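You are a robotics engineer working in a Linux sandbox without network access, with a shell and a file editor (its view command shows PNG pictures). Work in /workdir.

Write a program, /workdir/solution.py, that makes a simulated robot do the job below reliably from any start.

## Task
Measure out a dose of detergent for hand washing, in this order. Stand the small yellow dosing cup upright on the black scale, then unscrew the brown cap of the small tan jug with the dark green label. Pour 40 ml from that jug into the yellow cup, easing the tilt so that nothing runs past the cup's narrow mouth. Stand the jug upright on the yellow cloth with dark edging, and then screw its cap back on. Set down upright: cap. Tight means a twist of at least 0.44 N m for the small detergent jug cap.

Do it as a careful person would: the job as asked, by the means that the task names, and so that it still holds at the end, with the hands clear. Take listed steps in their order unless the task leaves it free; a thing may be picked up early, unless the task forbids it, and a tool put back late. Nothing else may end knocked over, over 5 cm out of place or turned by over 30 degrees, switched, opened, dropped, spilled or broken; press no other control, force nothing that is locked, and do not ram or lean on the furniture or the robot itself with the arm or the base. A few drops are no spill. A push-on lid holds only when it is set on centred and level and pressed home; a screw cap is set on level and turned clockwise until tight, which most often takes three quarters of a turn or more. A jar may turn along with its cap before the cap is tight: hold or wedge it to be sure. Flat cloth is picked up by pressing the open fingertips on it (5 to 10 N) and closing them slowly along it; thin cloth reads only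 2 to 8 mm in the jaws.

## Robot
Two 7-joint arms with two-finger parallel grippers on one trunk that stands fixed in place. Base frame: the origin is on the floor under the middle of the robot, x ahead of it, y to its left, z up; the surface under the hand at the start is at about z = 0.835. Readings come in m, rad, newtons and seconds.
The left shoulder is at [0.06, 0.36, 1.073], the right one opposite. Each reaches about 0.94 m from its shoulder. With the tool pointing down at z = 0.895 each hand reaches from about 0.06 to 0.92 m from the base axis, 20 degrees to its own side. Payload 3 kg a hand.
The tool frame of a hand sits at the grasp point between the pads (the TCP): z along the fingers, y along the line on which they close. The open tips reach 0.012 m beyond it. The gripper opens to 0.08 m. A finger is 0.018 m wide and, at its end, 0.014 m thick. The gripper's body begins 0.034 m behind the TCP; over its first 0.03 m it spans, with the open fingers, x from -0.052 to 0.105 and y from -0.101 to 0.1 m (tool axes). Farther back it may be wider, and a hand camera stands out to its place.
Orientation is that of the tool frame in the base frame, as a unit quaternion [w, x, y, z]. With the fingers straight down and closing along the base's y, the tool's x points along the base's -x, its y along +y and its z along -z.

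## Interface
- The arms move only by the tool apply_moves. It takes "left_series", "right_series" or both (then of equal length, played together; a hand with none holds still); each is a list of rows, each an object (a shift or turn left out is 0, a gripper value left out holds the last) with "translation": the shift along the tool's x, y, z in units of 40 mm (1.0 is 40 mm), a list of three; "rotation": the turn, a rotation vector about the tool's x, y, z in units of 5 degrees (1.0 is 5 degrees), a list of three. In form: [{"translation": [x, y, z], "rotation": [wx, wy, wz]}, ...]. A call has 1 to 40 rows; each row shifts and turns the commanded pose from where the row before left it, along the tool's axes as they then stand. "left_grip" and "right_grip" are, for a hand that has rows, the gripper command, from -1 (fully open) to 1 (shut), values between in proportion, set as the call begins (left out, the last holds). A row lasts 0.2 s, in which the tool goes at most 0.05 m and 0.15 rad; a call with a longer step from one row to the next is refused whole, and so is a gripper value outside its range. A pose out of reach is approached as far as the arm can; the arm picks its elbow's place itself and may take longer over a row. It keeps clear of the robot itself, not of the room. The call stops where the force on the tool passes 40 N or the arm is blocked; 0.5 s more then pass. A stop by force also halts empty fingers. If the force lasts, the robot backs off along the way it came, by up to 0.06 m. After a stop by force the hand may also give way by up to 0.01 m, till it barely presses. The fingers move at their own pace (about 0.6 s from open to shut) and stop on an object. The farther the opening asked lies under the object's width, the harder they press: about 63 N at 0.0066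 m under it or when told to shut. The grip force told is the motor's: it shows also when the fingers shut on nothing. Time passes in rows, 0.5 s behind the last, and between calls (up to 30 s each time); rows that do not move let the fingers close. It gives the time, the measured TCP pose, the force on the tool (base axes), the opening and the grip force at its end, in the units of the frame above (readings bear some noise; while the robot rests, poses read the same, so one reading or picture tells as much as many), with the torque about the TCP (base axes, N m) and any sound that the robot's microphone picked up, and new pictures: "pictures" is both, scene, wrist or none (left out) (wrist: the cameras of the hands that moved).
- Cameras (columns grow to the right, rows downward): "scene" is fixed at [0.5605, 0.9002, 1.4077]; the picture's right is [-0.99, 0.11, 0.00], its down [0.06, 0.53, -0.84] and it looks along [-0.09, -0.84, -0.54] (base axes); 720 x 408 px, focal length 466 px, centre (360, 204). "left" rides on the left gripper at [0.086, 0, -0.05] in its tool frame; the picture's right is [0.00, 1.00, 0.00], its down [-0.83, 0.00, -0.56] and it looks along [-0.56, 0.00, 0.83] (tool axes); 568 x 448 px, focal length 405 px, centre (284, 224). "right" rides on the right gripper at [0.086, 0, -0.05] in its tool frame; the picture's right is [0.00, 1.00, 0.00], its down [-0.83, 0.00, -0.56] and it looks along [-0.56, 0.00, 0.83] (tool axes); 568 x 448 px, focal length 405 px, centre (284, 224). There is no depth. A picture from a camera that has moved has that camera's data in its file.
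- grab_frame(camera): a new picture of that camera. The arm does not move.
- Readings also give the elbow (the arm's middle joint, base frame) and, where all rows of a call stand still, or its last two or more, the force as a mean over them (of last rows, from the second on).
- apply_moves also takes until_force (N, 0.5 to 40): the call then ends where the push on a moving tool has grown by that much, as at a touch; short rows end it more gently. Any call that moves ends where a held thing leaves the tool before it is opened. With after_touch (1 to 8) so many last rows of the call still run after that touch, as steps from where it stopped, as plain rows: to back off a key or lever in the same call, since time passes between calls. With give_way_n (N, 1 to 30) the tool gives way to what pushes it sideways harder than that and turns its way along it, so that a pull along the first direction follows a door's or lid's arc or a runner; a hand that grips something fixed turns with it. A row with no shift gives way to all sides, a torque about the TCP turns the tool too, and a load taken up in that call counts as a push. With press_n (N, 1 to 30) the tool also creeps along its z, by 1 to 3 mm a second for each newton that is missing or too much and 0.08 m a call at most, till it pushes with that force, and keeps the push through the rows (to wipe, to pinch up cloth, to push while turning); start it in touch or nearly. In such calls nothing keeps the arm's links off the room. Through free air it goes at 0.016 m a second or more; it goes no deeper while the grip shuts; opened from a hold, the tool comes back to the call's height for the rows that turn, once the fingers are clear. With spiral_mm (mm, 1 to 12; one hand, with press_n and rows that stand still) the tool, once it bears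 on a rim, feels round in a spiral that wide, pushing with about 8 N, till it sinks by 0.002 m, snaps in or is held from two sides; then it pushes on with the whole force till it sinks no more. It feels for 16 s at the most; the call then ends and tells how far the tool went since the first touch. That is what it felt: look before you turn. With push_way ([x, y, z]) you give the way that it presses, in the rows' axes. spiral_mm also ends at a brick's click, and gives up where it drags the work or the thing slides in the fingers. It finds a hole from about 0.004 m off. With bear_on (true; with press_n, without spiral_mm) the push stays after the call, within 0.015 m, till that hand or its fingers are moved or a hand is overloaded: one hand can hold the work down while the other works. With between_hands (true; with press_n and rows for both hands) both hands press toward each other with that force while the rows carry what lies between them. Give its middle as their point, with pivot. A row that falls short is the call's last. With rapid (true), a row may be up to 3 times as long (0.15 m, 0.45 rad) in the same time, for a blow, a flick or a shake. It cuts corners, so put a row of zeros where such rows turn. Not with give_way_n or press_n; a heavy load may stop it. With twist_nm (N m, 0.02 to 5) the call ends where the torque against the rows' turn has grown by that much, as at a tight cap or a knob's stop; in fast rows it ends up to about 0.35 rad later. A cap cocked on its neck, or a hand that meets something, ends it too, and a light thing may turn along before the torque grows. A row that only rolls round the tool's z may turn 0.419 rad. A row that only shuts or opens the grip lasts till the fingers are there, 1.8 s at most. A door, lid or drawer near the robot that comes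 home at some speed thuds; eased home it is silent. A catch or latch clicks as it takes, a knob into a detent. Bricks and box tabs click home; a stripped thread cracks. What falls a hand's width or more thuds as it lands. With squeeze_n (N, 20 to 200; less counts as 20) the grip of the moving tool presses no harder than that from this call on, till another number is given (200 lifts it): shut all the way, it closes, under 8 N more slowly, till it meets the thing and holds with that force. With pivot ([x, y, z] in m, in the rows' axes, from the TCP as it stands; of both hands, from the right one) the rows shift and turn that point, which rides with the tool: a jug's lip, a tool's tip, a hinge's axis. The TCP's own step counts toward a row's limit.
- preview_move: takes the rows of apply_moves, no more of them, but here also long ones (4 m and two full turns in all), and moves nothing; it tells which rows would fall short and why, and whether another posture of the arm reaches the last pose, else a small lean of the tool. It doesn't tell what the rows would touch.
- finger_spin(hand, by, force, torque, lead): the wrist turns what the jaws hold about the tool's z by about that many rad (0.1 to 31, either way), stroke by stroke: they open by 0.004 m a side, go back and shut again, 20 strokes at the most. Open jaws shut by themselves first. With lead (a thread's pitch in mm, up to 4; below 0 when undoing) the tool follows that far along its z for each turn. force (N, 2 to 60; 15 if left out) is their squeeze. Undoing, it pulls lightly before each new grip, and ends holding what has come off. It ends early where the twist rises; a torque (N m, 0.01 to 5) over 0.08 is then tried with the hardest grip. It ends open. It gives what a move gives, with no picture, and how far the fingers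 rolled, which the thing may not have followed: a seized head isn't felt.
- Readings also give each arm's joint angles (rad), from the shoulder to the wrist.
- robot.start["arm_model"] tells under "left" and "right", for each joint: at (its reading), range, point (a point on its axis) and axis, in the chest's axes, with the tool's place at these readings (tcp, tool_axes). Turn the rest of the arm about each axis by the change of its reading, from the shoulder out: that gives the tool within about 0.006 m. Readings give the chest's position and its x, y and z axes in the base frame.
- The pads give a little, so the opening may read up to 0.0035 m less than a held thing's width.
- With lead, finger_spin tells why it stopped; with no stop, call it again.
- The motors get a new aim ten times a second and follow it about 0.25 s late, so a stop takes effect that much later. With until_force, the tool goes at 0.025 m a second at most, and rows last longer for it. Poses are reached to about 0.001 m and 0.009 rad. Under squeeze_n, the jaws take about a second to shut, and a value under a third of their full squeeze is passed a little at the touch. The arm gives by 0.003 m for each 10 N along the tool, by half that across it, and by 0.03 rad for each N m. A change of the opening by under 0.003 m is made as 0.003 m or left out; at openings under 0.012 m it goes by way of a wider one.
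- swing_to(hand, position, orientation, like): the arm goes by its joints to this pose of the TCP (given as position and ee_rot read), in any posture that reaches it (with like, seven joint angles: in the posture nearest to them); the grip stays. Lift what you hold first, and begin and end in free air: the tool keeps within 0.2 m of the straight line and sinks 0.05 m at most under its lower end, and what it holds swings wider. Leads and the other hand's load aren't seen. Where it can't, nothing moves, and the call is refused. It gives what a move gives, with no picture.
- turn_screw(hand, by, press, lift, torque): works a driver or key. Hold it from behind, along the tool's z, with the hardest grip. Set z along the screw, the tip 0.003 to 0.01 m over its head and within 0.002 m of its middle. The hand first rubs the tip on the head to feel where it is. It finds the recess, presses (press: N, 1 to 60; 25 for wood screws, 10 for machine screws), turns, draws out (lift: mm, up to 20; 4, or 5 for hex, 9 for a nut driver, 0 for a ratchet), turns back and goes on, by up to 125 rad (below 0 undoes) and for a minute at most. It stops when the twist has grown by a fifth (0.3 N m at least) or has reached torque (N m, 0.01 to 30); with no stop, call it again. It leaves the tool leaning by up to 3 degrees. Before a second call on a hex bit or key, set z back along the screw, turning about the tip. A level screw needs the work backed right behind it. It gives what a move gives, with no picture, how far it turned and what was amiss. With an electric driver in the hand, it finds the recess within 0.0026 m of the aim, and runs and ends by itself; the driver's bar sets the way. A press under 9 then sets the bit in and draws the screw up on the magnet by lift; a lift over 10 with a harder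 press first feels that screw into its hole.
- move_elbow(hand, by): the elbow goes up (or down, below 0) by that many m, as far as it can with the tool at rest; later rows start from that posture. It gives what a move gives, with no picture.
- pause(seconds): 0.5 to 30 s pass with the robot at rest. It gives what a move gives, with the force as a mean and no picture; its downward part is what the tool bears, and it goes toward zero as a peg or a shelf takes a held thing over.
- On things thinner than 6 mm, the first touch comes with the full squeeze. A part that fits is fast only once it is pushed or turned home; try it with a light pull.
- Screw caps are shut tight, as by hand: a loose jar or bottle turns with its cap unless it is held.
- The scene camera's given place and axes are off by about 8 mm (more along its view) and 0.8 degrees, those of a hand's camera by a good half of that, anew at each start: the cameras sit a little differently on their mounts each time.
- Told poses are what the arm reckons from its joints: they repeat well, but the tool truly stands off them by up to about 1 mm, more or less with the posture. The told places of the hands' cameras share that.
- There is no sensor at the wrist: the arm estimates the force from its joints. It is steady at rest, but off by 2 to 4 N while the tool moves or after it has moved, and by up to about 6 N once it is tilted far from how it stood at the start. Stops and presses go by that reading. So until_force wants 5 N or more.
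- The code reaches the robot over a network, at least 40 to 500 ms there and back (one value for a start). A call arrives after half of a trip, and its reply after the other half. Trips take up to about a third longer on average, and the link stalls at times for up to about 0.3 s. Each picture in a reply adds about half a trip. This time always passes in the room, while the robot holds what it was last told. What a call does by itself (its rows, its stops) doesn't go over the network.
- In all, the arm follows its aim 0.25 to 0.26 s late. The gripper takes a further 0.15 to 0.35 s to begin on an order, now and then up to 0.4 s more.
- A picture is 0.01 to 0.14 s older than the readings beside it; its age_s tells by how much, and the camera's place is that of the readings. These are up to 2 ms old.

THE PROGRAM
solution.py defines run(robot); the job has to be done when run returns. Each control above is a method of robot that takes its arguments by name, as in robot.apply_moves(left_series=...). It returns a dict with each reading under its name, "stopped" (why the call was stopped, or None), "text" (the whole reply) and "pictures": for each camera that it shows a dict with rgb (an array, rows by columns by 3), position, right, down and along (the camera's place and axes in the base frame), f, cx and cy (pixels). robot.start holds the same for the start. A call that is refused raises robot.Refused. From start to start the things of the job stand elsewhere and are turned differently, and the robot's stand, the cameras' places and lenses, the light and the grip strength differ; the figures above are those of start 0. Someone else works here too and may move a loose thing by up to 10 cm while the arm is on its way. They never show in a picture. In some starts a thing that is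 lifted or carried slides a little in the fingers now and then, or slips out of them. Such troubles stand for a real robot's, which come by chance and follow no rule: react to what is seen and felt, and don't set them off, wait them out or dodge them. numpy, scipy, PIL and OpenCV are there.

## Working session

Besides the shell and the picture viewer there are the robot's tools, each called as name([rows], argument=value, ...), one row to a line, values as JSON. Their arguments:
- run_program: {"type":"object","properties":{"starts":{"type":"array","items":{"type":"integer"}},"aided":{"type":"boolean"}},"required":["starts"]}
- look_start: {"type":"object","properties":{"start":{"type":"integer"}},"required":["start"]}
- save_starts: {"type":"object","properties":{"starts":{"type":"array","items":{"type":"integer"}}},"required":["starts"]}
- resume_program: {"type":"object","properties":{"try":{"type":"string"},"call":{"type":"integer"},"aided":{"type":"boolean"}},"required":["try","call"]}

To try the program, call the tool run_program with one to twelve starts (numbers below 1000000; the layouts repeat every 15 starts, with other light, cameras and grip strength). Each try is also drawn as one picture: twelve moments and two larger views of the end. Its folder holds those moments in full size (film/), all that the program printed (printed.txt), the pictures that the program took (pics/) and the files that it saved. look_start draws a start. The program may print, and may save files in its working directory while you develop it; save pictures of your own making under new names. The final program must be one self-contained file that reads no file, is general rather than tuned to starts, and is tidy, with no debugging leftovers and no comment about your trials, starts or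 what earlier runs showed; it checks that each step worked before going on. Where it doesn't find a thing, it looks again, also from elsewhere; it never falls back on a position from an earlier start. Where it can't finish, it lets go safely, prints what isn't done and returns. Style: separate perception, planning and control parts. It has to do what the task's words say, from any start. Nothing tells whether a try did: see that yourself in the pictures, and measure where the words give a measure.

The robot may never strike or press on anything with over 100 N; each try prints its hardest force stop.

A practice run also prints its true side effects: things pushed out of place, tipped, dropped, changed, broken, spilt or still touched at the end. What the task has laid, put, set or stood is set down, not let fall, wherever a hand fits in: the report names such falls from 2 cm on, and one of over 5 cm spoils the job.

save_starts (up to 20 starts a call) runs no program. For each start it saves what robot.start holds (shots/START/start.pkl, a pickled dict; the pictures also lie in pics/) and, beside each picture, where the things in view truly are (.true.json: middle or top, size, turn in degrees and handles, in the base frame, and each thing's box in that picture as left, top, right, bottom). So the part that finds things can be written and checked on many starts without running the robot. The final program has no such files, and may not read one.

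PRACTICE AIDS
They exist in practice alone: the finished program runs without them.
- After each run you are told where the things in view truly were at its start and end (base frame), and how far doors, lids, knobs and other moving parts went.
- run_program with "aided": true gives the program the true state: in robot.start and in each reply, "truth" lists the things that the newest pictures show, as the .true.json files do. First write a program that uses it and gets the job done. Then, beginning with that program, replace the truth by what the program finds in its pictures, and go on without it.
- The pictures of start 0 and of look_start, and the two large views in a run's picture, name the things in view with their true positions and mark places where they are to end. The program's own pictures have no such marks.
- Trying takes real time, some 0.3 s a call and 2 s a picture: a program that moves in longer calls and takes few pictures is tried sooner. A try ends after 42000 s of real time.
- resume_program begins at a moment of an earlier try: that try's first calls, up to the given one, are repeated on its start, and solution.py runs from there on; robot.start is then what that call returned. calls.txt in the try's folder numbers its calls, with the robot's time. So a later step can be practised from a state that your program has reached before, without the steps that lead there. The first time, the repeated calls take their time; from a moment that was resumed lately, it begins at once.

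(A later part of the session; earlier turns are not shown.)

```bash
cd /workdir/dev; cat p3_find.py; cat p1_things.py; cat sub.py
```

```text
# ---------------------------------------------------------------------------- finding things

# How far a pose may be off: shifts, and turns in rad. IN_JAWS is in the tool's axes, the others in the base's.
STANDS_ROUND = np.array([0.03, 0.03, 0, 0, 0, 0])
STANDS_TURNED = np.array([0.03, 0.03, 0, 0, 0, 0.4])
STANDS_LEANING = np.array([0.03, 0.03, 0.002, 0.08, 0.08, 0.4])
LIES_ANYHOW = np.array([0.03, 0.03, 0.012, 0.2, 0.2, 0.4])
SITS_ON_NECK = np.array([0.006, 0.006, 0.008, 0.1, 0.1, 0])
IN_JAWS = np.array([0.006, 0.002, 0.006, 0.02, 0.1, 0.02])
LEAST_MERIT = 0.5
NEAR_REACH = 5  # pixels
EDGE_TRUST = 6.0  # a whole outline weighs as much as this many marks that are each good to a pixel


def outline_points(view, look, pose):
    """Points along a thing's visible outline, in its own frame, with their outward normals in the picture."""
    into_camera, covers = view.pose.inv() @ pose, []
    for colour, shape in look.items():
        covers.append(view.outlines(shape, pose))
        for index, part in enumerate(shape):
            pixels = view.pixels(into_camera(part))
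            hull = cv2.convexHull(pixels.astype(np.float32), returnPoints=False)[:, 0]
            hull = np.r_[hull, hull[0]]
            sides = np.diff(pixels[hull], axis=0)
            lengths = np.maximum(np.linalg.norm(sides, axis=1), 1e-6)
            run = np.r_[0, np.cumsum(lengths)]
            marks = np.arange(0, run[-1], max(5, run[-1] / 150))
            points = np.column_stack([np.interp(marks, run, part[hull, k]) for k in range(3)])
            normals = (sides[:, ::-1] * [1, -1] / lengths[:, None])[np.searchsorted(run, marks, "right") - 1]
            others = sum(covers[:-1], []) + covers[-1][:index] + covers[-1][index + 1:]
            hidden = (paint(others, view.rgb.shape[:2]) > 0) | ~view.uncovered()
            outside = view.pixels(into_camera(points)) + 2 * normals
            seen = cv2.remap((~hidden).astype(np.uint8), outside[None].astype(np.float32), None, cv2.INTER_NEAREST)[0] > 0
            if seen.any():
                yield colour, points[seen], normals[seen]


def steps_along(image, pixels, normals, reach, width):
    """At each whole offset along the normals, the image's mean just inside less its mean just outside."""
    offsets = np.arange(-reach - width, reach + width) + 0.5
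    lines = cv2.remap(image, (pixels[:, None] + offsets[:, None] * normals[:, None]).astype(np.float32), None, cv2.INTER_LINEAR,
                      borderMode=cv2.BORDER_REPLICATE)
    total = np.cumsum(np.concatenate([0 * lines[:, :1], lines], axis=1), axis=1)
    return (2 * total[:, width:-width] - total[:, :-2 * width] - total[:, 2 * width:]) / width


def nearest_edges(view, colour, pixels, normals, reach):
    """Along each normal, how far off the thing's edge lies, and whether there is one.

    From afar the edge is where the colour ends. Near by it is the sharpest change of tone, since sheen pales the rims.
    """
    fall = steps_along(view.likeness(colour), pixels, normals, reach, 4)
    if reach > NEAR_REACH:
        strength = fall / 1.15
    else:
        change = np.linalg.norm(steps_along(view.tones, pixels, normals, reach, 2) * [3, 3, 1], axis=2)
        strength = np.sqrt(change / 0.7) * np.clip(1 + 0.5 * fall, 0.3, 1.5)
    offsets = np.arange(-reach, reach + 1)
    best = np.argmax(strength * (1 - 0.2 * np.abs(offsets) / reach), axis=1)
    peak = strength[np.arange(len(best)), best]
    weights = np.maximum(strength - 0.8 * peak[:, None], 0) * (np.abs(offsets - offsets[best, None]) <= 2) + 1e-9
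    return weights @ offsets / weights.sum(1), peak > 1


def coloured_share(views, look, pose):
    """Of what the pictures show within the thing's outline, the share that has the thing's colours."""
    good = total = 0
    for view in views:
        free = view.uncovered()
        for colour, shape in look.items():
            inside = free & (paint(view.outlines(shape, pose), free.shape) > 0)
            good, total, free = good + np.sum(view.likeness(colour)[inside] >= 0), total + inside.sum(), free & ~inside
    return good / max(total, 300)


def fit(views, look, pose, spread, pivot=None):
    """Move a thing till its outline lies on its edges in the pictures. Gives the pose and its merit, from 0 to 1."""
    free, pivot = spread > 0, pivot or Pose(pose.p)

    def moved(x):
        change = np.zeros(6)
        change[free] = x * spread[free]
        return pivot @ Pose(change[:3], exp_rot(change[3:])) @ pivot.inv() @ pose

    def misses(x):
        now = moved(x)
        return np.concatenate([np.sum(view.project(now(points)) * normals, axis=1) - goals for view, points, normals, goals in edges])

    x = np.zeros(free.sum())
    for reach in (22, 12, 8, 5, 4):
        edges, count = [], 0
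        for view in views:
            for colour, points, normals in outline_points(view, look, moved(x)):
                pixels = view.project(moved(x)(points))
                offsets, sharp = nearest_edges(view, colour, pixels, normals, reach)
                edges.append((view, points[sharp], normals[sharp], (np.sum(pixels * normals, axis=1) + offsets)[sharp]))
                count += len(points)
        if sum(len(edge[1]) for edge in edges) < 12:
            return pose, 0.0
        for _ in range(5):
            miss = misses(x)
            slopes = np.column_stack([(misses(x + 1e-3 * unit) - miss) / 1e-3 for unit in np.eye(len(x))])
            weighted = slopes.T * EDGE_TRUST / len(miss) / (1 + (miss / (0.45 * reach))**2)
            x = x - np.linalg.solve(weighted @ slopes + np.eye(len(x)), weighted @ miss + x)
    return moved(x), np.sum(np.abs(misses(x)) < 2.5) / max(count, 30) * coloured_share(views, look, moved(x))


def confirm(views, look, pose, spread, pivot=None):
    """The pose of a thing made exact, or None if it isn't about there."""
    seen, merit = fit(views, look, pose, spread, pivot)
    return seen if merit >= LEAST_MERIT and seen.gap(pose)[0] < 0.02 else None


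def has_slid(seen, expected):
    """Whether a thing in the jaws is farther off than the hand's own camera may err."""
    distance, angle = seen.gap(expected)
    return distance > 0.006 or angle > 5


def level_spread(thing, pose):
    """How a thing can be moved over a level without a change in how it rests."""
    return STANDS_ROUND if thing.is_round and abs(pose.R[2, 2]) > 0.95 else STANDS_TURNED


def probe_score(views, look, rest, places, yaws, within=1.0):
    """For each place and yaw, how well points inside the thing fall on its colours."""
    score = np.zeros((len(places), len(yaws)))
    for colour, shape in look.items():
        probes = rest(np.vstack([part.mean(0) + share * (part - part.mean(0))[::step] for part in shape
                                 for share, step in ((0.85, 1 + len(part) // 12), (0.45, 1 + len(part) // 7))]))
        probes = probes[np.hypot(probes[:, 0], probes[:, 1]) < within]
        for view in views if len(probes) else []:
            likeness = view.likeness(colour)
            for k, yaw in enumerate(yaws):
                score[:, k] += view.sample(likeness, places[:, None] + probes @ turn(UP, yaw).T).mean(1)
    return score


def likely_poses(views, thing, rest, level, around, radius):
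    """The few poses within a square about a place in which a thing that rests so would best match the colours."""
    steps = np.arange(-radius, radius + 1e-6, 0.006)
    places = np.array([[around[0] + a, around[1] + b, level] for a in steps for b in steps])
    score = probe_score(views, thing.look, rest, places, [0], within=0.024)[:, 0]
    yaws = np.arange(0, 360, 10) if level_spread(thing, rest) is STANDS_TURNED else np.zeros(1)
    found = []
    while len(found) < 6 and score.max() > 0:
        distance = np.linalg.norm(places - places[score.argmax()], axis=1)
        near = places[distance < 0.02]
        turned = probe_score(views, thing.look, rest, near, yaws)
        for _ in yaws[:2]:
            i, k = np.unravel_index(turned.argmax(), turned.shape)
            found.append((turned[i, k], standing(near[i], level, yaws[k]) @ rest))
            turned[:, np.abs(wrap(yaws - yaws[k])) < 45] = -np.inf
        score[distance < 0.03] = 0
    found.sort(key=lambda item: -item[0])
    return [pose for value, pose in found[:3] if value > 0.5 * found[0][0]]


def find(views, thing, around, radius):
    """Pose of a thing within a square about a place, or None. It may lie flat on counter or scale, or lean on something."""
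    fits = [fit(views, thing.look, pose, level_spread(thing, pose))
            for rest, level in product(thing.rests, (COUNTER_Z, COUNTER_Z + SCALE_HEIGHT))
            for pose in likely_poses(views, thing, rest, level, around, radius)]
    fits.sort(key=lambda result: -result[1])
    leaning = [fit(views, thing.look, pose, LIES_ANYHOW) for pose, _ in fits[:3]]
    fits += [(pose, 0.9 * merit) for pose, merit in leaning]
    pose, merit = max(fits, key=lambda result: result[1], default=(None, 0))
    return pose if merit >= LEAST_MERIT else None


def find_cloth(views, around, radius):
    """The yellow cloth with dark edging within a square about a place, or None."""
    step = 0.003
    steps = np.arange(-radius, radius, step)
    grid = np.stack(np.meshgrid(around[0] + steps, around[1] + steps, [CLOTH_Z], indexing="ij"), -1)[:, :, 0]
    yellow, black = (np.max([view.sample(view.likeness(colour), grid) for view in views], axis=0) > 0.3 for colour in ("cloth", "black"))
    count, labels = cv2.connectedComponents(cv2.morphologyEx(yellow.astype(np.uint8), cv2.MORPH_OPEN, np.ones((7, 7))))
    for face in sorted((labels == k for k in range(1, count)), key=np.sum, reverse=True):
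        edging = ~yellow & (cv2.dilate(face.astype(np.uint8), np.ones((5, 5))) > 0)
        if face.sum() * step**2 > 0.005 and black[edging].mean() > 0.35:
            return Cloth(grid[face])
    return None


# ---------------------------------------------------------------------------- what is known of robot and things

COUNTER_Z = 0.835
CLOTH_Z = COUNTER_Z + 0.012
CAMERA_ON_TOOL = Pose([0.086, 0, -0.05], np.column_stack([[0, 1, 0], [-0.8269, 0, -0.5624], [-0.5624, 0, 0.8269]]))
PAD_MARKS = np.array([[-0.0051, 0.04, 0.0114], [0.0061, 0.05, 0.0111]])  # innermost and topmost point of a pad in the picture
FINGER = np.vstack([block([-0.01, -0.001, 0], [0.01, 0.018, 0.013], 1), block([-0.012, 0, -0.034], [0.012, 0.03, -0.012], 1)])
OPEN_FINGERS = np.vstack([block([-0.009, 0.04 * side, -0.034], [0.009, 0.058 * side, 0.012]) for side in (-1, 1)])
HAND = np.vstack([
    block([-0.032, -0.103, -0.105], [0.032, 0.103, -0.034]), block([-0.052, -0.022, -0.09], [0, 0.022, -0.034]),
    block([0.06, -0.02, -0.085], [0.11, 0.02, -0.034]), block([-0.05, -0.05, -0.26], [0.05, 0.05, -0.105], 0.02), OPEN_FINGERS,
])


def drum(r_low, r_high, z_low, z_high):
    return np.vstack([ring(r_low, r_low, z_low), ring(r_high, r_high, z_high)])


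def rod(start, end, radius):
    ball = radius * np.vstack([ring(np.cos(a), np.cos(a), np.sin(a), n=8) for a in (-1.2, -0.5, 0, 0.5, 1.2)])
    return np.vstack([ball + start, ball + end])


# A shape is a list of convex point sets; its origin lies in the middle of its foot.
CUP_RADIUS, CUP_HEIGHT = 0.0278, 0.057
CUP = [drum(0.024, CUP_RADIUS, 0, CUP_HEIGHT)]

CAP_HEIGHT = 0.042
CAP = [drum(0.0184, 0.0184, 0, 0.016), np.vstack([drum(0.0146, 0.0142, 0.016, 0.039), ring(0.012, 0.012, CAP_HEIGHT)])]

# The jug's z runs up through its neck and its x points to its handle.
NECK_RADIUS, NECK_TOP, CAP_SEAT = 0.0136, 0.176, 0.163
JUG = [
    np.vstack([ring(0.0365, 0.0265, 0, 4), ring(0.0395, 0.0306, 0.005, 4), ring(0.0395, 0.0306, 0.128, 4),
               ring(0.0364, 0.0271, 0.138, 3.3), ring(0.0289, 0.021, 0.15, 2.4), ring(0.0156, 0.0156, 0.16)]),
    drum(NECK_RADIUS, NECK_RADIUS, 0.155, NECK_TOP),
    np.vstack([ring(a, b, z, 3, 0.054) for a, b, z in ((0.0185, 0.0242, 0.001), (0.0205, 0.0262, 0.008), (0.0205, 0.0262, 0.048), (0.0155, 0.0212, 0.056))]),
    rod([0.068, 0, 0.05], [0.066, 0, 0.123], 0.007),
    rod([0.066, 0, 0.123], [0.0556, 0, 0.137], 0.007),
    rod([0.0556, 0, 0.137], [0.034, 0, 0.137], 0.007),
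]

# The scale's origin lies under the middle of its display, and its x points to its pan.
SCALE_MIDDLE, SCALE_HALF, SCALE_HEIGHT = 0.085, np.array([0.11, 0.085]), 0.018
PAN_AT = np.array([0.103, 0, SCALE_HEIGHT])
DISPLAY_HALF = np.array([0.01275, 0.03075])
DISPLAY = [block([*-DISPLAY_HALF, SCALE_HEIGHT], [*DISPLAY_HALF, SCALE_HEIGHT], 1)]
SCALE = [np.vstack([ring(*SCALE_HALF, z, 12, SCALE_MIDDLE, n=40) for z in (0.003, SCALE_HEIGHT)])]

# How a thing looks: its shapes by colour, the foremost first.
CUP_LOOK = {"cup": CUP}
CAP_LOOK = {"cap": CAP}
OPEN_JUG_LOOK = {"jug": JUG}
SHUT_JUG_LOOK = {"cap": [part + CAP_SEAT * UP for part in CAP], "jug": JUG}
SCALE_LOOK = {"display": DISPLAY, "black": SCALE}

# Colours as margins that must all be positive, from the roots of the white-balanced channels:
# r is red less green, y is green less blue and l is green.
COLOURS = {
    "cup": lambda r, y, l: [(r - 0.56) / 0.12, (y - 1.75) / 0.2],
    "cap": lambda r, y, l: [(r - 0.62) / 0.2, (r + 0.1 - y) / 0.15, (y - r + 1.0) / 0.2, (2.1 - r) / 0.15],
    "jug": lambda r, y, l: [(r - 0.52) / 0.12, (1.9 - y) / 0.2, (y - 0.6) / 0.2, (y - r) / 0.15],
    "label": lambda r, y, l: [(0.15 - r) / 0.1, (r + 0.8) / 0.1, (y - 0.5) / 0.15, (1.5 - y) / 0.15, (10 - l) / 0.7],
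    "cloth": lambda r, y, l: [(0.42 - r) / 0.12, (r + 0.7) / 0.15, (y - 1.9) / 0.4],
    "display": lambda r, y, l: [(-0.2 - r) / 0.1, (r + 1.0) / 0.15, (0.9 - y) / 0.2, (l - 8) / 1.0],
    "black": lambda r, y, l: [(8.8 - l) / 1.0, (0.4 - np.abs(r)) / 0.1, (0.5 - np.abs(y)) / 0.15],
}

# A grip: how far above the thing's foot it is, what the jaws may read on it, and their squeeze in N.
Grip = namedtuple("Grip", "z narrowest widest squeeze")
CUP_GRIP = Grip(0.043, 0.046, 0.059, 20)
CAP_GRIP = Grip(0.032, 0.024, 0.04, 20)
SHUT_JUG_GRIP = Grip(CAP_SEAT + CAP_GRIP.z, 0.024, 0.04, 200)
OPEN_JUG_GRIP = Grip(0.174, 0.022, 0.04, 200)
FLANK_GRIP = Grip(0.103, 0.055, 0.066, 200)


class Thing:
    """A loose thing, and where it was last seen or felt. While a hand holds it, its pose rides with that hand."""

    def __init__(self, name, look, grip=None, side_lean=None):
        """A round thing is given the lean that it has when it lies on its side."""
        self.name, self.look, self.grip = name, look, grip
        self.is_round = side_lean is not None
        self.rests = [self.resting_at(lean) for lean in ((0, side_lean, 180) if self.is_round else (0,))]
        self.holder, self.in_holder, self.located = None, None, False

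    @property
    def shape(self):
        return sum(self.look.values(), [])

    def resting_at(self, lean):
        """The thing on the level z = 0; if it leans, with its middle over the origin."""
        R = turn([0, 1, 0], lean)
        points = np.vstack(self.shape) @ R.T
        return Pose([-points[:, 0].mean(), 0, -points[:, 2].min()], R) if lean else Pose()

    @property
    def pose(self):
        return self.holder.pose @ self.in_holder if self.holder else self.in_holder

    @pose.setter
    def pose(self, pose):
        self.in_holder = self.holder.pose.inv() @ pose if self.holder else pose

    def pass_to(self, holder):
        pose, self.holder = self.pose, holder
        self.pose = pose


class Cloth:
    """The folded cloth, by points that cover its yellow top face."""

    def __init__(self, points):
        self.points, self.p = points, points.mean(0)

    def distance(self, point):
        return np.linalg.norm(self.points[:, :2] - point[:2], axis=1).min()
def sub(p,pairs):
    p='/workdir/dev/'+p; s=open(p).read()
    for a,b in pairs:
        assert a in s,(p,a)
        s=s.replace(a,b)
    open(p,'w').write(s)
def between(p,a,b,new):
    p='/workdir/dev/'+p; s=open(p).read(); i=s.index(a); j=s.index(b,i) if b else len(s)
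    open(p,'w').write(s[:i]+new+s[j:])
```

```bash
cd /workdir/dev; cat p0_geo.py p2_view.py p4_read.py | cut -c1-220; cat mock.py
```

```text
"""Measure out a dose of detergent: cup onto the scale, cap off, pour, jug onto the cloth, cap on.

The file has four parts: geometry, perception, planning and control.
Lengths are in metres and angles in degrees unless a name says otherwise.
"""
from collections import namedtuple
from contextlib import suppress
from functools import cached_property
from itertools import combinations, product

import cv2
import numpy as np
from scipy.optimize import least_squares
from scipy.spatial import Delaunay, cKDTree
from scipy.spatial.transform import Rotation

# ============================================================================ geometry

UP = np.array([0.0, 0.0, 1.0])


class Pose:
    """A rigid placement: position p and rotation matrix R."""

    def __init__(self, p=(0, 0, 0), R=np.eye(3)):
        self.p, self.R = np.array(p, float), np.array(R, float)

    def __matmul__(self, other):
        return Pose(self.p + self.R @ other.p, self.R @ other.R)

    def __call__(self, points):
        return np.asarray(points) @ self.R.T + self.p

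    def inv(self):
        return Pose(-self.R.T @ self.p, self.R.T)

    def shifted(self, by):
        return Pose(self.p + by, self.R)

    def raised(self, by):
        return self.shifted(by * UP)

    def at_height(self, z):
        return self.raised(z - self.p[2])

    def gap(self, other):
        """Distance and angle to another pose."""
        return np.linalg.norm(self.p - other.p), np.degrees(np.linalg.norm(log_rot(self.R.T @ other.R)))

    def apart(self, other):
        """Distance to another pose as seen from above."""
        return np.linalg.norm(self.p[:2] - other.p[:2])

    @property
    def yaw(self):
        return bearing(self.R[:, 0])

    @property
    def lean(self):
        return np.degrees(np.arccos(np.clip(self.R[2, 2], -1, 1)))


def exp_rot(vector_rad):
    return cv2.Rodrigues(np.array(vector_rad, float))[0]


def log_rot(R):
    return Rotation.from_matrix(R).as_rotvec()


def turn(axis, angle):
    return exp_rot(np.asarray(axis, float) * np.radians(angle))


def swing_between(a, b):
    """The least turn, as a vector in rad, that takes one direction into another."""
    axis = np.cross(a, b)
    return axis / max(np.linalg.norm(axis), 1e-9) * np.arctan2(np.linalg.norm(axis), np.dot(a, b))


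def heading(angle):
    return np.array([np.cos(np.radians(angle)), np.sin(np.radians(angle)), 0.0])


def bearing(vector):
    return np.degrees(np.arctan2(vector[1], vector[0]))


def wrap(angle):
    return (angle + 180) % 360 - 180


def standing(xy, z, yaw=0.0):
    return Pose([xy[0], xy[1], z], turn(UP, yaw))


def tool_axes(azimuth, dip=90.0):
    """Fingers point along the azimuth, dipped below the level; the camera trails or hangs under them."""
    return turn(UP, azimuth) @ turn([0, 1, 0], dip - 90) @ np.diag([-1.0, 1.0, -1.0])


def tool_angles(tool):
    """Azimuth and dip of a tool whose jaws close along a level line."""
    return bearing(tool.R[:, 1]) - 90, 90 + np.degrees(np.arctan2(tool.R[2, 0], -tool.R[2, 2]))


def ring(a, b, z, power=2.0, x=0.0, n=24):
    """Level superellipse with half axes a and b; a higher power gives a squarer outline."""
    t = np.linspace(0, 2 * np.pi, n, endpoint=False)
    c, s = np.cos(t), np.sin(t)
    return np.c_[x + a * np.sign(c) * np.abs(c) ** (2 / power), b * np.sign(s) * np.abs(s) ** (2 / power), np.full(n, z)]


def block(low, high, step=0.012):
    """Points that fill a box."""
    return np.array(list(product(*[np.linspace(a, b, max(2, int((b - a) / step) + 1)) for a, b in zip(low, high)])))


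def solid(shape, step=0.007):
    """Points that fill a list of convex point sets."""
    grids = [block(part.min(0), part.max(0), step) for part in shape]
    return np.vstack([*shape, *(grid[Delaunay(part).find_simplex(grid) >= 0] for part, grid in zip(shape, grids))])


# ============================================================================ perception


class Camera:
    """A hand's camera: how it truly sits on its mount, and what colour it gives to the counter."""

    def __init__(self):
        self.mount = Pose()
        self.white = np.ones(3)

    def calibrate(self, views):
        """Learn both from pictures of the same still scene that were taken with open jaws."""
        self.white = np.median([counter_colour(view.rgb) for view in views], axis=0)
        features = [sift_features(view) for view in views]
        pairs = [(views[i], views[j], *match_features(features[i], features[j])) for i, j in combinations(range(len(views)), 2)]
        weights = np.concatenate([pair[4] for pair in pairs])
        pads = pad_outline(views)
        spread = np.repeat([0.006, 0.008], 3)

        def ray_gaps():
            gaps, depths = [], []
            for first, second, a, b, _ in pairs:
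                A, B = first.pose, second.pose
                a, b = a @ A.R.T, b @ B.R.T
                normal = np.cross(a, b)
                size = np.maximum(np.linalg.norm(normal, axis=1), 1e-6)
                gaps.append(normal @ (B.p - A.p) / size)
                depths.append(np.sum(np.cross(B.p - A.p, b) * normal, axis=1) / size**2)
            return np.concatenate(gaps), np.concatenate(depths)

        def misfit(x, used, noise):
            self.mount = Pose(x[:3], exp_rot(x[3:]))
            into_camera = (CAMERA_ON_TOOL @ self.mount).inv()
            marks = [np.diag(views[0].pixels(into_camera(PAD_MARKS * [1, side, 1]))) - seen for side, seen in pads]
            return np.concatenate([(ray_gaps()[0] * weights)[used] / noise, x / spread, *np.repeat(marks, 4, axis=0) / 4])

        x, self.mount = np.zeros(6), Pose()
        for gate, noise in ((0.03, 0.004), (0.005, 0.0015), (0.0025, 0.001)):
            gaps, depths = ray_gaps()
            used = (np.abs(gaps) < gate) & (depths > 0.1) & (depths < 0.9)
            x = least_squares(misfit, x, loss="soft_l1", x_scale=spread, args=(used, noise)).x
            self.mount = Pose(x[:3], exp_rot(x[3:]))


def counter_colour(rgb):
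    """Colour of the bright but not burnt-out half of a picture, scaled to a mean of one."""
    pixels = rgb[:320:4, ::4].reshape(-1, 3).astype(float)
    pixels = pixels[pixels.max(1) < 250]
    colour = np.median(pixels[pixels.min(1) >= np.percentile(pixels.min(1), 55)], axis=0)
    return colour / colour.mean()


def sift_features(view):
    points, descriptors = cv2.SIFT_create(contrastThreshold=0.015, enable_precise_upscale=True).detectAndCompute(
        cv2.cvtColor(view.rgb, cv2.COLOR_RGB2GRAY), cv2.erode(view.uncovered().astype(np.uint8), np.ones((61, 61))))
    rays = view.rays_in_camera(np.array([point.pt for point in points]))
    return rays, np.sqrt(descriptors / descriptors.sum(1, keepdims=True)), np.array([point.size for point in points])


def match_features(a, b):
    """Rays to the features that two pictures share, and a weight that falls with the feature's size."""
    matches = [best for best, second in cv2.BFMatcher().knnMatch(a[1], b[1], k=2) if best.distance < 0.8 * second.distance]
    i, j = np.array([m.queryIdx for m in matches], int), np.array([m.trainIdx for m in matches], int)
    return a[0][i], b[0][j], 5 / np.maximum(5, np.maximum(a[2][i], b[2][j]))


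def pad_outline(views):
    """Innermost column and top row of each black finger pad: the patches that are dark in every picture."""
    brightest = np.max([view.rgb.max(2) / np.percentile(view.rgb.max(2), 85) for view in views], axis=0)
    dark = cv2.morphologyEx((brightest < 0.55).astype(np.uint8), cv2.MORPH_OPEN, np.ones((5, 5)))
    dark[:280] = 0
    _, labels, stats, middles = cv2.connectedComponentsWithStats(dark)
    found = []
    for side in (-1, 1):
        areas = stats[1:, cv2.CC_STAT_AREA] * (side * (middles[1:, 0] - dark.shape[1] / 2) > 0)
        if areas.size and areas.max() > 1500:
            rows, columns = np.nonzero(labels == 1 + areas.argmax())
            found.append((side, np.array([side * np.sort(side * columns)[15], np.sort(rows)[30]])))
    return found


class View:
    """One picture of a hand's camera."""

    def __init__(self, picture, camera, gap):
        self.rgb, self.f, self.camera = np.ascontiguousarray(picture["rgb"]), picture["f"], camera
        self.gap = gap
        self.covered = []  # outlines of things that are known to stand in front
        self.centre = np.array([picture["cx"], picture["cy"]]) - 0.5
        axes = np.column_stack([picture["right"], picture["down"], picture["along"]])
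        self.told = Pose(picture["position"], Rotation.from_matrix(axes).as_matrix())
        self.maps = {}

    @property
    def pose(self):
        return self.told @ self.camera.mount

    def pixels(self, in_camera):
        return self.centre + self.f * in_camera[..., :2] / np.maximum(in_camera[..., 2:], 0.005)

    def project(self, points):
        return self.pixels(self.pose.inv()(points))

    def shows(self, points, margin=4):
        pixels = self.project(points)
        return np.all((pixels > margin) & (pixels < np.array(self.rgb.shape[1::-1]) - margin), axis=-1)

    def rays_in_camera(self, pixels):
        rays = np.c_[(pixels - self.centre) / self.f, np.ones(len(pixels))]
        return rays / np.linalg.norm(rays, axis=1, keepdims=True)

    def sample(self, image, points):
        """The image's values at a grid of points in the room."""
        return cv2.remap(image, self.project(points).astype(np.float32), None, cv2.INTER_LINEAR)

    @cached_property
    def tones(self):
        """Red less green, green less blue, and green: of the roots of the white-balanced channels."""
        rgb = cv2.GaussianBlur(self.rgb.astype(np.float32), (0, 0), 0.9)
        red, green, blue = cv2.split(np.sqrt(rgb / self.camera.white.astype(np.float32)))
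        return cv2.merge([red - green, green - blue, green])

    def likeness(self, colour):
        """Map from -1 (another colour) to 1 (this colour); 0 where the picture can't tell."""
        if colour not in self.maps:
            like = np.clip(np.min(COLOURS[colour](*cv2.split(self.tones)), axis=0), -1, 1)
            like[(self.rgb[..., 0] > 252) & (self.tones[..., 1] > 0.6) & (colour != "cloth")] = 0
            like[self.rgb.min(2) > 240] = -1
            if colour == "jug":
                beside = cv2.dilate((like > 0.5).astype(np.uint8), np.ones((61, 61))) > 0
                like = np.where(beside, np.maximum(like, np.minimum(self.likeness("label"), 0.5)), like)
            contours, _ = cv2.findContours((like > 0).astype(np.uint8), cv2.RETR_EXTERNAL, cv2.CHAIN_APPROX_SIMPLE)
            enclosed = cv2.drawContours(np.zeros(like.shape, np.uint8), contours, -1, 1, cv2.FILLED) > 0
            like[enclosed] = np.maximum(like[enclosed], 0.2)
            self.maps[colour] = like
        return self.maps[colour] * self.uncovered()

    def outlines(self, shape, pose):
        into_camera = self.pose.inv() @ pose
        return [cv2.convexHull(self.pixels(into_camera(part)).astype(np.float32))[:, 0] for part in shape]

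    def cover(self, shape, pose):
        """Disregard what lies behind this shape."""
        self.covered += self.outlines([part.mean(0) + 1.12 * (part - part.mean(0)) for part in shape], pose)

    def uncovered(self):
        finger = FINGER + [0, self.gap / 2, 0]
        fingers = self.outlines([finger, finger * [1, -1, 1]], self.told @ CAMERA_ON_TOOL.inv())
        return paint(fingers + self.covered, self.rgb.shape[:2]) == 0


def paint(outlines, size):
    mask = np.zeros(size, np.uint8)
    for outline in outlines:
        cv2.fillConvexPoly(mask, np.round(outline * 16).astype(np.int32), 1, shift=4)
    return mask


# ---------------------------------------------------------------------------- reading the scale

# The display's type at one character per millimetre: the ten digits and "g", each 12 wide.
TYPE = """
|   .:+++:.      .:+:.     ..:++::.    .:++++:.        :++:.  .:+++++++:.   .:+++:.   ++###+++++:  .:++++:.    .::++:..              |
|  :######+.   .+###+.    .:######+.  .+######+.      .+##+.  :########+.  :+#####+.  ##########: .+######+:  .+######:.             |
| .+##++###:  :+####+.    :###+++##:. +###+++##+.    .+###+.  :##+::::..  .+##+++##:. ::::::+###: +##+:::##+. :###++##+:             |
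| +##:  .+#+. +#####+.    +##:  .+#+: ###:  .+#+:    :####+.  :++.        :##:  .:+:.       .+#+. +##.   +##: ##+.  .+#+.   ..:.  ...|
| +#+.   +#+: :..:+#+.    :+:.   +#+: ::.    +#+:   .+####+.  +#+.        +#+.             .:#+.  +#+.   :##: ##+.   +#+:  :+###+++++|
| ##+.   +##:    .+#+.          .+#+:       .+#+:  .:##++#+.  :#+:..:..   +#+.             :##+   +##:  .+#+: ##+.   :##: :+########+|
| ##+.   +##:    .+#+.         .:##:.     .:+#+:   :++::+#+.  :#######+.  +##+++++:       .+#+:   .:#++++#+:  ##+.   +##: +##+. .+##+|
| ##+.   +##:    .+#+.         :##+.     :###+.   .++: .:#+.  +########+. +########:.    .:##:.    .+#####:   +#+:  :+##: +##:   .+#+|
| ##+.   +##:    .+#+.       .:##+:      :####:.  :++   :#+.  :++:...+##: +##+:::##+:    .+#+.    .:##+++#+:  :+########: +##:   .+#+|
| ##+.   :##:    .+#+.      .+##+.        .:+##+. ++:   :++.         :##: ##+.   :##:    :##+.    +##:  .+#+:  :+######+: +#+:   .+#+|
| ##+.   :#+:    .+#+.     .+##+.            :##: ##+::++#+:.        :+#+ +#+.   :##:   .:##:     ##+.   :##+   .....:++: +#+:   .+#+|
| +#+.   :#+:    .+#+.    .:##+.      ::.    :+#: ##########+ ...    :+#: +#+.   :++:   .+#+.     ##+.   :+#+        :++: +##:   .+#+|
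| :++.  .+#+.    .:++.    ++#+.       ##+.   :#+: :::::++##+: +++.   :++: :++.   :#+:   :+#:.     +#+.   :+#+ :::.  .++:. +##:.  :+#+|
| .+#++++#+:  ...:+##:::. +##+::::::. +##+::++#+:      .:++.  +##+:::+#+. .:#++::+#+.  .:##:      +##+:.:+#+: :+#+::+#+:  :+#+::++##+|
|  :+#####:.  +#########+ +#########: .+######+:.      .:++.  .+######+.   .+#####+.   .+##:      .:######+:. .:#####+:.  .:+###+++++|
|   .:++::.   :++++:::::: :+++++:::::  .:++++:.         .::.   .:++++:.     .:+++:.    .:+:.       .:++++:.    .:+++:.      .:::.:+++|
|                                                                                                                                .++:|
|                                                                                                                         .:::   .++:|
|                                                                                                                         :+#++:++++.|
|                                                                                                                          .:+##+++. |
"""
INK = " .:+#"
DOTS_PER_MM = 2
DIGITS_LEFT_MM = (18, 30.2, 42.4)  # units, tens and hundreds, from the "g"


def display_ink(view, scale):
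    """The display squared up by its own corners, as darkness against its background."""
    half = np.round(DISPLAY_HALF[::-1] * 1000 * DOTS_PER_MM).astype(int)
    slack, rim = 10 * DOTS_PER_MM, 2 * DOTS_PER_MM
    across, up = (np.arange(n + slack - 0.5, -n - slack, -1) / 1000 / DOTS_PER_MM for n in half)
    grid = np.stack(np.meshgrid(up, across, [SCALE_HEIGHT], indexing="ij"), -1)[:, :, 0]
    picture = view.sample(view.rgb[..., 1].astype(np.float32), scale(grid))
    blank = np.pad(np.ones(2 * half[::-1], np.float32), rim)
    left, top = cv2.minMaxLoc(cv2.matchTemplate(np.sqrt(picture), blank, cv2.TM_CCOEFF_NORMED))[3]
    picture = picture[top:top + blank.shape[0], left:left + blank.shape[1]]
    ground = cv2.GaussianBlur(cv2.morphologyEx(cv2.GaussianBlur(picture, (0, 0), 1), cv2.MORPH_CLOSE, np.ones((15, 15))), (0, 0), 2)
    lit = np.argwhere(picture > 0.6 * ground[3 * rim:-3 * rim].mean(0).clip(0.8 * np.median(ground)))[:, ::-1]
    ways = np.array([[-1, -1], [1, -1], [1, 1], [-1, 1]])
    corners = lit[np.argsort(lit @ ways.T, axis=0)[-3:]].mean(0) if len(lit) > 100 else half + ways * half
    warp = cv2.getPerspectiveTransform(np.float32(corners), np.float32(half + ways * (half - 1.5) - 0.5))
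    ink = cv2.warpPerspective(np.clip(1 - picture / np.maximum(ground, 1), 0, 1), warp, tuple(2 * half))
    return ink[3:-3, rim:-rim]


class DisplayReader:
    def __init__(self):
        sheet = np.array([[INK.index(c) for c in line.strip("|")] for line in TYPE.split("\n")[1:-1]], np.float32)
        glyphs = [cv2.resize(glyph, None, fx=DOTS_PER_MM, fy=DOTS_PER_MM) for glyph in np.hsplit(sheet, 11)]
        blurs = (0.1, 0.5, 0.9)
        self.samples = [(k, cv2.GaussianBlur(glyph, (0, 0), blur * DOTS_PER_MM)) for k, glyph in enumerate(glyphs) for blur in blurs]
        self.digits, self.unit = self.samples[:-len(blurs)], self.samples[-len(blurs):]

    @staticmethod
    def best_match(ink, samples):
        """Score, column and row, and number of the glyph that fits best."""
        return max((*cv2.minMaxLoc(cv2.matchTemplate(ink, sample, cv2.TM_CCOEFF_NORMED))[1::2], k) for k, sample in samples)

    def read(self, view, scale):
        """Grams shown, or None where the picture isn't clear."""
        if not view.shows(scale(DISPLAY[0])).all():
            return None
        (height, width), slack = self.unit[0][1].shape, 2 * DOTS_PER_MM
        ink = np.pad(display_ink(view, scale), ((2 * slack, 2 * slack), (50 * DOTS_PER_MM, slack)))
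        score, (left, top), _ = self.best_match(ink[slack:-slack, ink.shape[1] * 2 // 3:], self.unit)
        text = ""
        for start in np.round(ink.shape[1] * 2 // 3 + left - np.array(DIGITS_LEFT_MM) * DOTS_PER_MM).astype(int):
            cell = ink[top:top + height + 2 * slack, start - slack:start + width + slack]
            if cell[:, 2 * slack:-2 * slack].max() < 0.4 * ink.max():
                break
            digit_score, _, digit = self.best_match(cell, self.digits)
            score, text = min(score, digit_score), str(digit) + text
        return int(text) if text and score > 0.72 else None
# offline logic/reach check with a kinematic stand-in for the robot.  mock.py [-f seed_count] N...
import sys
import kin as K
exec(open('/workdir/dev/ds.py').read())
class Refused(Exception): pass
SH={'cup':CUP,'cap':CAP,'jug':JUG}; SOL={n:solid(s,0.006) for n,s in SH.items()}
HSUB=HAND[::3]
class Mock:
    Refused=Refused
    def __init__(s,n,seed=None):
        s.o=start_poses(n); s.o['cap']=s.o['jug'].raised(CAP_SEAT); s.cap='tight'
        st=pickle.load(open(f'/workdir/shots/{n%15}/start.pkl','rb'))
        s.k={h:K.Arm(h) for h in('left','right')}; s.q={h:np.array(st[h+'_joint angles']) for h in s.k}
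        s.P={h:Pose(st[h+'_position'],Rotation.from_quat(np.roll(st[h+'_ee_rot'],-1)).as_matrix()) for h in s.k}
        for h in s.k: s.q[h],_=s.k[h].ik(s.P[h].p,s.P[h].R,s.q[h])
        s.gap={h:0.08 for h in s.k}; s.held={h:None for h in s.k}; s.t=0; s.n=0; s.ml=0; s.onset=74; s.minmargin={h:9 for h in s.k}; s.minhand=9; s.said=set()
        s.rng=np.random.default_rng(seed); s.events=[]; s.heldrows={}
        s.start=s.reply(None)
    def say(s,*a):
        key=(a[0],tuple(where()))
        if key not in s.said: s.said.add(key); print('   MOCK',*a,where())
    def reply(s,stopped,**k):
        r={'t':round(s.t,1),'stopped':stopped,'text':'',**k}
        for h in s.k:
            r[h+'_position']=s.P[h].p.copy(); r[h+'_ee_rot']=np.roll(Rotation.from_matrix(s.P[h].R).as_quat(),1); r[h+'_finger_gap']=s.gap[h]; r[h+'_joint angles']=s.q[h].copy()
            r[h+'_contact_force']=r[h+'_mean force']=r[h+'_torque']=np.zeros(3)
        return r
    def support(s,p):
        if np.all(np.abs(s.o['scale'].inv()(p)[:2]-[SCALE_MIDDLE,0])<SCALE_HALF): return COUNTER_Z+SCALE_HEIGHT
        return COUNTER_Z+0.012*(np.linalg.norm((p-s.o['cloth'].p)[:2])<0.07)
    def over_neck(s): return s.cap=='off' and np.linalg.norm(s.o['jug'].inv()(s.o['cap'].p)[:2])<0.006 and s.o['cap'].p[2]>0.95 and s.o['cap'].lean<15
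    def tick(s,dt):
        s.t+=dt
        if s.cap=='off' and s.o['jug'].lean>30:
            ex=s.o['jug'].lean-s.onset-s.ml/14
            if ex>0:
                if np.linalg.norm((s.o['jug'](POUR_POINT)-s.o['cup'].p)[:2])>0.02: s.say('SPILL')
                s.ml+=dt*ex*7
    def carry(s,h):
        if s.held[h]:
            n,rel=s.held[h]; s.o[n]=s.P[h]@rel
            if s.cap!='off' and n=='jug': s.o['cap']=s.o['jug']@Pose((CAP_SEAT+0.003*(s.cap=='loose'))*UP)
    def step(s,h,P,q):
        pref=np.array([q[0],0.2,0,1.6,0,1.4,-0.785])
        return s.k[h].ik(P.p,P.R,q,it=25,pref=pref,k=0.04)
    def rest(s,n,lean=None,shift=(0,0),yaw=None):
        p=s.o[n]; mid=p(np.vstack(SH[n]).mean(0)) if n!='jug' else p.p; mid=mid+[*shift,0]
        if lean is None: lean=0 if p.lean<(35 if n!='cup' else 25) else 180 if p.lean>150 else {'cup':86,'cap':100,'jug':90}[n]
        if yaw is None: yaw=p.yaw if lean in(0,180) else bearing(p.R[:,2])
        s.o[n]=standing(mid,s.support(mid),yaw)@TH[n].resting_at(lean)
        if n=='jug' and s.cap!='off': s.o['cap']=s.o['jug']@Pose((CAP_SEAT+0.003*(s.cap=='loose'))*UP)
    def setgrip(s,h,g):
        if g>0.9 and not s.held[h]:
            P=s.P[h]; s.gap[h]=0.0
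            for n,pt,w,tol in(('cup',.035*UP,.0543,.03),('cap',.03*UP,.0296,.022),('jug',SIDE_GRIP.p,.0608,.025),('jug',.172*UP,.029,.01)):
                if np.linalg.norm(s.o[n](pt)-P.p)<tol:
                    if n=='cap' and s.cap=='tight' and not s.held['left' if h=='right' else 'right']: n='jug'
                    s.gap[h]=w; s.held[h]=(n,P.inv()@s.o[n]); break
        elif g<0.9:
            s.gap[h]=0.04*(1-g)
            if s.held[h]:
                n=s.held[h][0]; s.held[h]=None
                if n=='cap' and s.over_neck(): s.cap='loose'; s.o['cap']=s.o['jug']@Pose((CAP_SEAT+.003)*UP)
                elif not(n=='cap' and s.cap!='off'):
                    pts=s.o[n](np.vstack(SH[n])); fall=pts[:,2].min()-s.support(s.o[n].p)
                    if fall>0.006 or s.o[n].lean>6: s.say('dropped',n,round(fall,3),'lean',round(s.o[n].lean))
                    s.rest(n)
    def collide(s,h):
        H=s.P[h](HSUB)
        a,b=(s.P[x](HAND[::7]) for x in s.k); d=cKDTree(a).query(b)[0].min(); s.minhand=min(s.minhand,d)
        if d<0.02: s.say('hands near',round(d,3))
        if H[:,2].min()>1.12: return
        if s.P[h](HAND)[:,2].min()<COUNTER_Z: s.say('hand in counter')
        loc=s.o['scale'].inv()(H)
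        if np.any(np.all(np.abs(loc[:,:2]-[SCALE_MIDDLE,0])<SCALE_HALF,1)&(loc[:,2]<SCALE_HEIGHT)): s.say('hand in scale')
        mine=s.held[h] and s.held[h][0]
        for n in SH:
            if n==mine or (s.cap!='off' and {n,mine}=={'jug','cap'}): continue
            T=cKDTree(s.o[n](SOL[n])); d=T.query(H,distance_upper_bound=0.02)[0].min()
            if d<0.005: s.say('hand hits '+n,round(d,3))
            if mine and {n,mine}!={'jug','cap'} or mine=='jug' and s.cap=='off' and not s.held['right']:
                d=T.query(s.o[mine](SOL[mine]),distance_upper_bound=0.02)[0].min()
                if d<0.008: s.say(mine+' hits '+n,round(d,3))
        if mine=='jug':
            loc=s.o['scale'].inv()(s.o['jug'](SOL['jug']))
            if np.any(np.all(np.abs(loc[:,:2]-[SCALE_MIDDLE,0])<SCALE_HALF+.003,1)&(loc[:,2]<SCALE_HEIGHT+0.008)): s.say('jug hits scale')
    def trouble(s,h):
        for ev in list(s.events):
            if ev[0]=='slip' and s.held[h] and s.held[h][0]==ev[1] and not(ev[1]=='cap' and s.cap!='off'):
                n=ev[1]; s.heldrows[n]=s.heldrows.get(n,0)+1
                if s.heldrows[n]>=ev[2] and s.o[n].lean<20:
                    s.events.remove(ev); s.held[h]=None; s.gap[h]=0.0
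                    if n=='cap' and s.over_neck(): s.cap='loose'; s.o['cap']=s.o['jug']@Pose((CAP_SEAT+.003)*UP)
                    else: s.rest(n,*ev[3:])
                    print('   EVENT slip',n,s.o[n].p.round(2),round(s.o[n].lean),where()); return True
            if ev[0]=='move' and s.n>=ev[2] and not any(x and x[0]==ev[1] for x in s.held.values()):
                s.events.remove(ev); n=ev[1]; s.o[n]=s.o[n].shifted([*ev[3],0])
                if n in SH: s.rest(n)
                print('   EVENT move',n,s.o[n].p.round(2),where())
    def apply_moves(s,**k):
        s.n+=1; stopped=None
        for h in s.k:
            rows=k.get(h+'_series')
            if not rows: continue
            if len(rows)>40: raise Refused('rows')
            if h+'_grip' in k: s.setgrip(h,k[h+'_grip'])
            P=s.P[h]
            for r in rows:
                tr,ro=np.array(r.get('translation',[0,0,0]))*0.04,np.radians(r.get('rotation',[0,0,0]))*5
                if np.linalg.norm(tr)>0.0501 or np.linalg.norm(ro)>0.1501: s.say('long row'); raise Refused('long row')
                P=P@Pose(tr,exp_rot(ro)); s.q[h],e=s.step(h,P,s.q[h]); s.minmargin[h]=min(s.minmargin[h],s.k[h].margin(s.q[h]))
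                s.P[h]=P if e<2e-3 else Pose(*s.k[h].fk(s.q[h])[:2]); s.carry(h); s.tick(0.2); s.collide(h)
                if s.trouble(h): stopped=f'({h} hand): the held thing left the tool'; break
                if s.held[h] and not(s.held[h][0]=='cap' and s.cap!='off'):
                    n=s.held[h][0]; p=s.o[n]; z=s.support(p.p); low=p(np.vstack(SH[n]))[:,2].min()
                    if n=='cap' and s.over_neck(): z=s.o['jug'].p[2]+CAP_SEAT+0.0034
                    if low<z-0.0005 and (P.R@tr)[2]<0:
                        if 'until_force' not in k: s.say('rammed',n)
                        s.P[h]=s.P[h].raised(z-low); s.carry(h); stopped='force'; break
            if e>2e-3: s.say('short',h,round(e,3),P.p.round(2),np.round(tool_angles(P)),s.q[h].round(1))
        s.tick(0.7)
        return s.reply(stopped)
    def move_elbow(s,**k): return s.reply(None)
    def pause(s,seconds): s.tick(seconds); return s.reply(None)
    def finger_spin(s,hand,by,**k):
        s.tick(15)
        if by<0:
            s.cap='off'; s.P[hand]=s.P[hand].raised(0.0034)@Pose(R=exp_rot((-3.3-s.q[hand][6])*UP)); s.q[hand][6]=-3.3; s.o['cap']=s.o['jug']@Pose((CAP_SEAT+0.0034)*UP); s.held[hand]=('cap',s.P[hand].inv()@s.o['cap'])
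            return s.reply('it has come off its thread and is still held',**{'fingers rolled':-7.2})
        s.cap='tight'; s.held[hand]=None; s.gap[hand]=0.045; s.o['cap']=s.o['jug']@Pose(CAP_SEAT*UP); s.P[hand]=s.P[hand].raised(-0.003)
        return s.reply('the twist at the wrist rose to the torque asked for',**{'fingers rolled':5.4})
    def grab_frame(s,camera):
        s.tick(0.5); C=s.P[camera]@CAMERA_ON_TOOL; s.pics=getattr(s,'pics',0)+1
        return {'pictures':{camera:dict(rgb=np.zeros((448,568,3),np.uint8),f=405,cx=284,cy=224,position=C.p,right=C.R[:,0],down=C.R[:,1],along=C.R[:,2])}}
import traceback
TH={'cup':Thing('cup',CUP_LOOK,side_lean=86),'cap':Thing('cap',CAP_LOOK,side_lean=100),'jug':Thing('jug',OPEN_JUG_LOOK)}
def where(): return [f'{f.name}:{f.lineno}' for f in traceback.extract_stack() if f.filename.endswith('p7_job.py') and f.name not in('run','attempt')][-3:]
def true(look):
    n={id(CUP_LOOK):'cup',id(CAP_LOOK):'cap',id(OPEN_JUG_LOOK):'jug',id(SHUT_JUG_LOOK):'jug',id(SCALE_LOOK):'scale'}[id(look)]
    return n,M.o[n]
def seen(views,look):
    n,t=true(look); pts=t(np.vstack([p for sh in look.values() for p in sh]))
    return max(v.shows(pts).mean() for v in views)
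def find(views,thing,around,radius):
    n,t=true(thing.look)
    if thing.look is SHUT_JUG_LOOK and M.cap=='off' or n=='cap' and M.cap!='off': return None
    return t if seen(views,thing.look)>0.3 and np.abs(t.p[:2]-np.array(around)[:2]).max()<radius else None
def confirm(views,look,pose,spread,*a,**k):
    n,t=true(look); sh=seen(views,look)
    if sh<0.45 and t.gap(pose)[0]<0.015: M.say('little seen',n,round(sh,2))
    if TH.get(n) and TH[n].is_round: t=Pose(t.p,exp_rot(swing_between(pose.R[:,2],t.R[:,2]))@pose.R)
    return t if t.gap(pose)[0]<0.018 and t.gap(pose)[1]<20 else None
def find_cloth(views,around,radius):
    c=M.o['cloth']; return Cloth(c(block([-.09,-.022,.009],[.05,.05,.009])))
def cloth_lies_there(views,cloth): return np.linalg.norm((find_cloth(0,0,0).p-cloth.p)[:2])<0.025
Camera.calibrate=lambda s,v:True
DisplayReader.__init__=lambda s:None
def _read(s,view,scale):
    return int(round(16+M.ml*1.05)) if view.shows(scale(DISPLAY[0])).all() and scale.gap(M.o['scale'])[0]<0.01 else None
DisplayReader.read=_read
def go(n,events=()):
    global M
    M=Mock(n); M.events=list(events); print('== start',n,events)
    globals()['print']=lambda *a:None if str(a[0]).startswith(('The scale shows','The job is done')) else __builtins__.print(*a) if hasattr(__builtins__,'print') else __builtins__['print'](*a)
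    run(M)
    print('   end t',round(M.t),'calls',M.n,'pics',M.pics,'ml',round(M.ml,1),'cap',M.cap,'margins',{h:round(float(v),2) for h,v in M.minmargin.items()},'hands',round(M.minhand,3),'jug-cloth',(M.o['jug'].p-M.o['cloth'].p).round(3),'cup',(M.o['cup'].p-M.o['scale'](PAN_AT)).round(3),round(M.o['cup'].lean))
if __name__=='__main__':
    for n in map(int,sys.argv[1:]): go(n)
```

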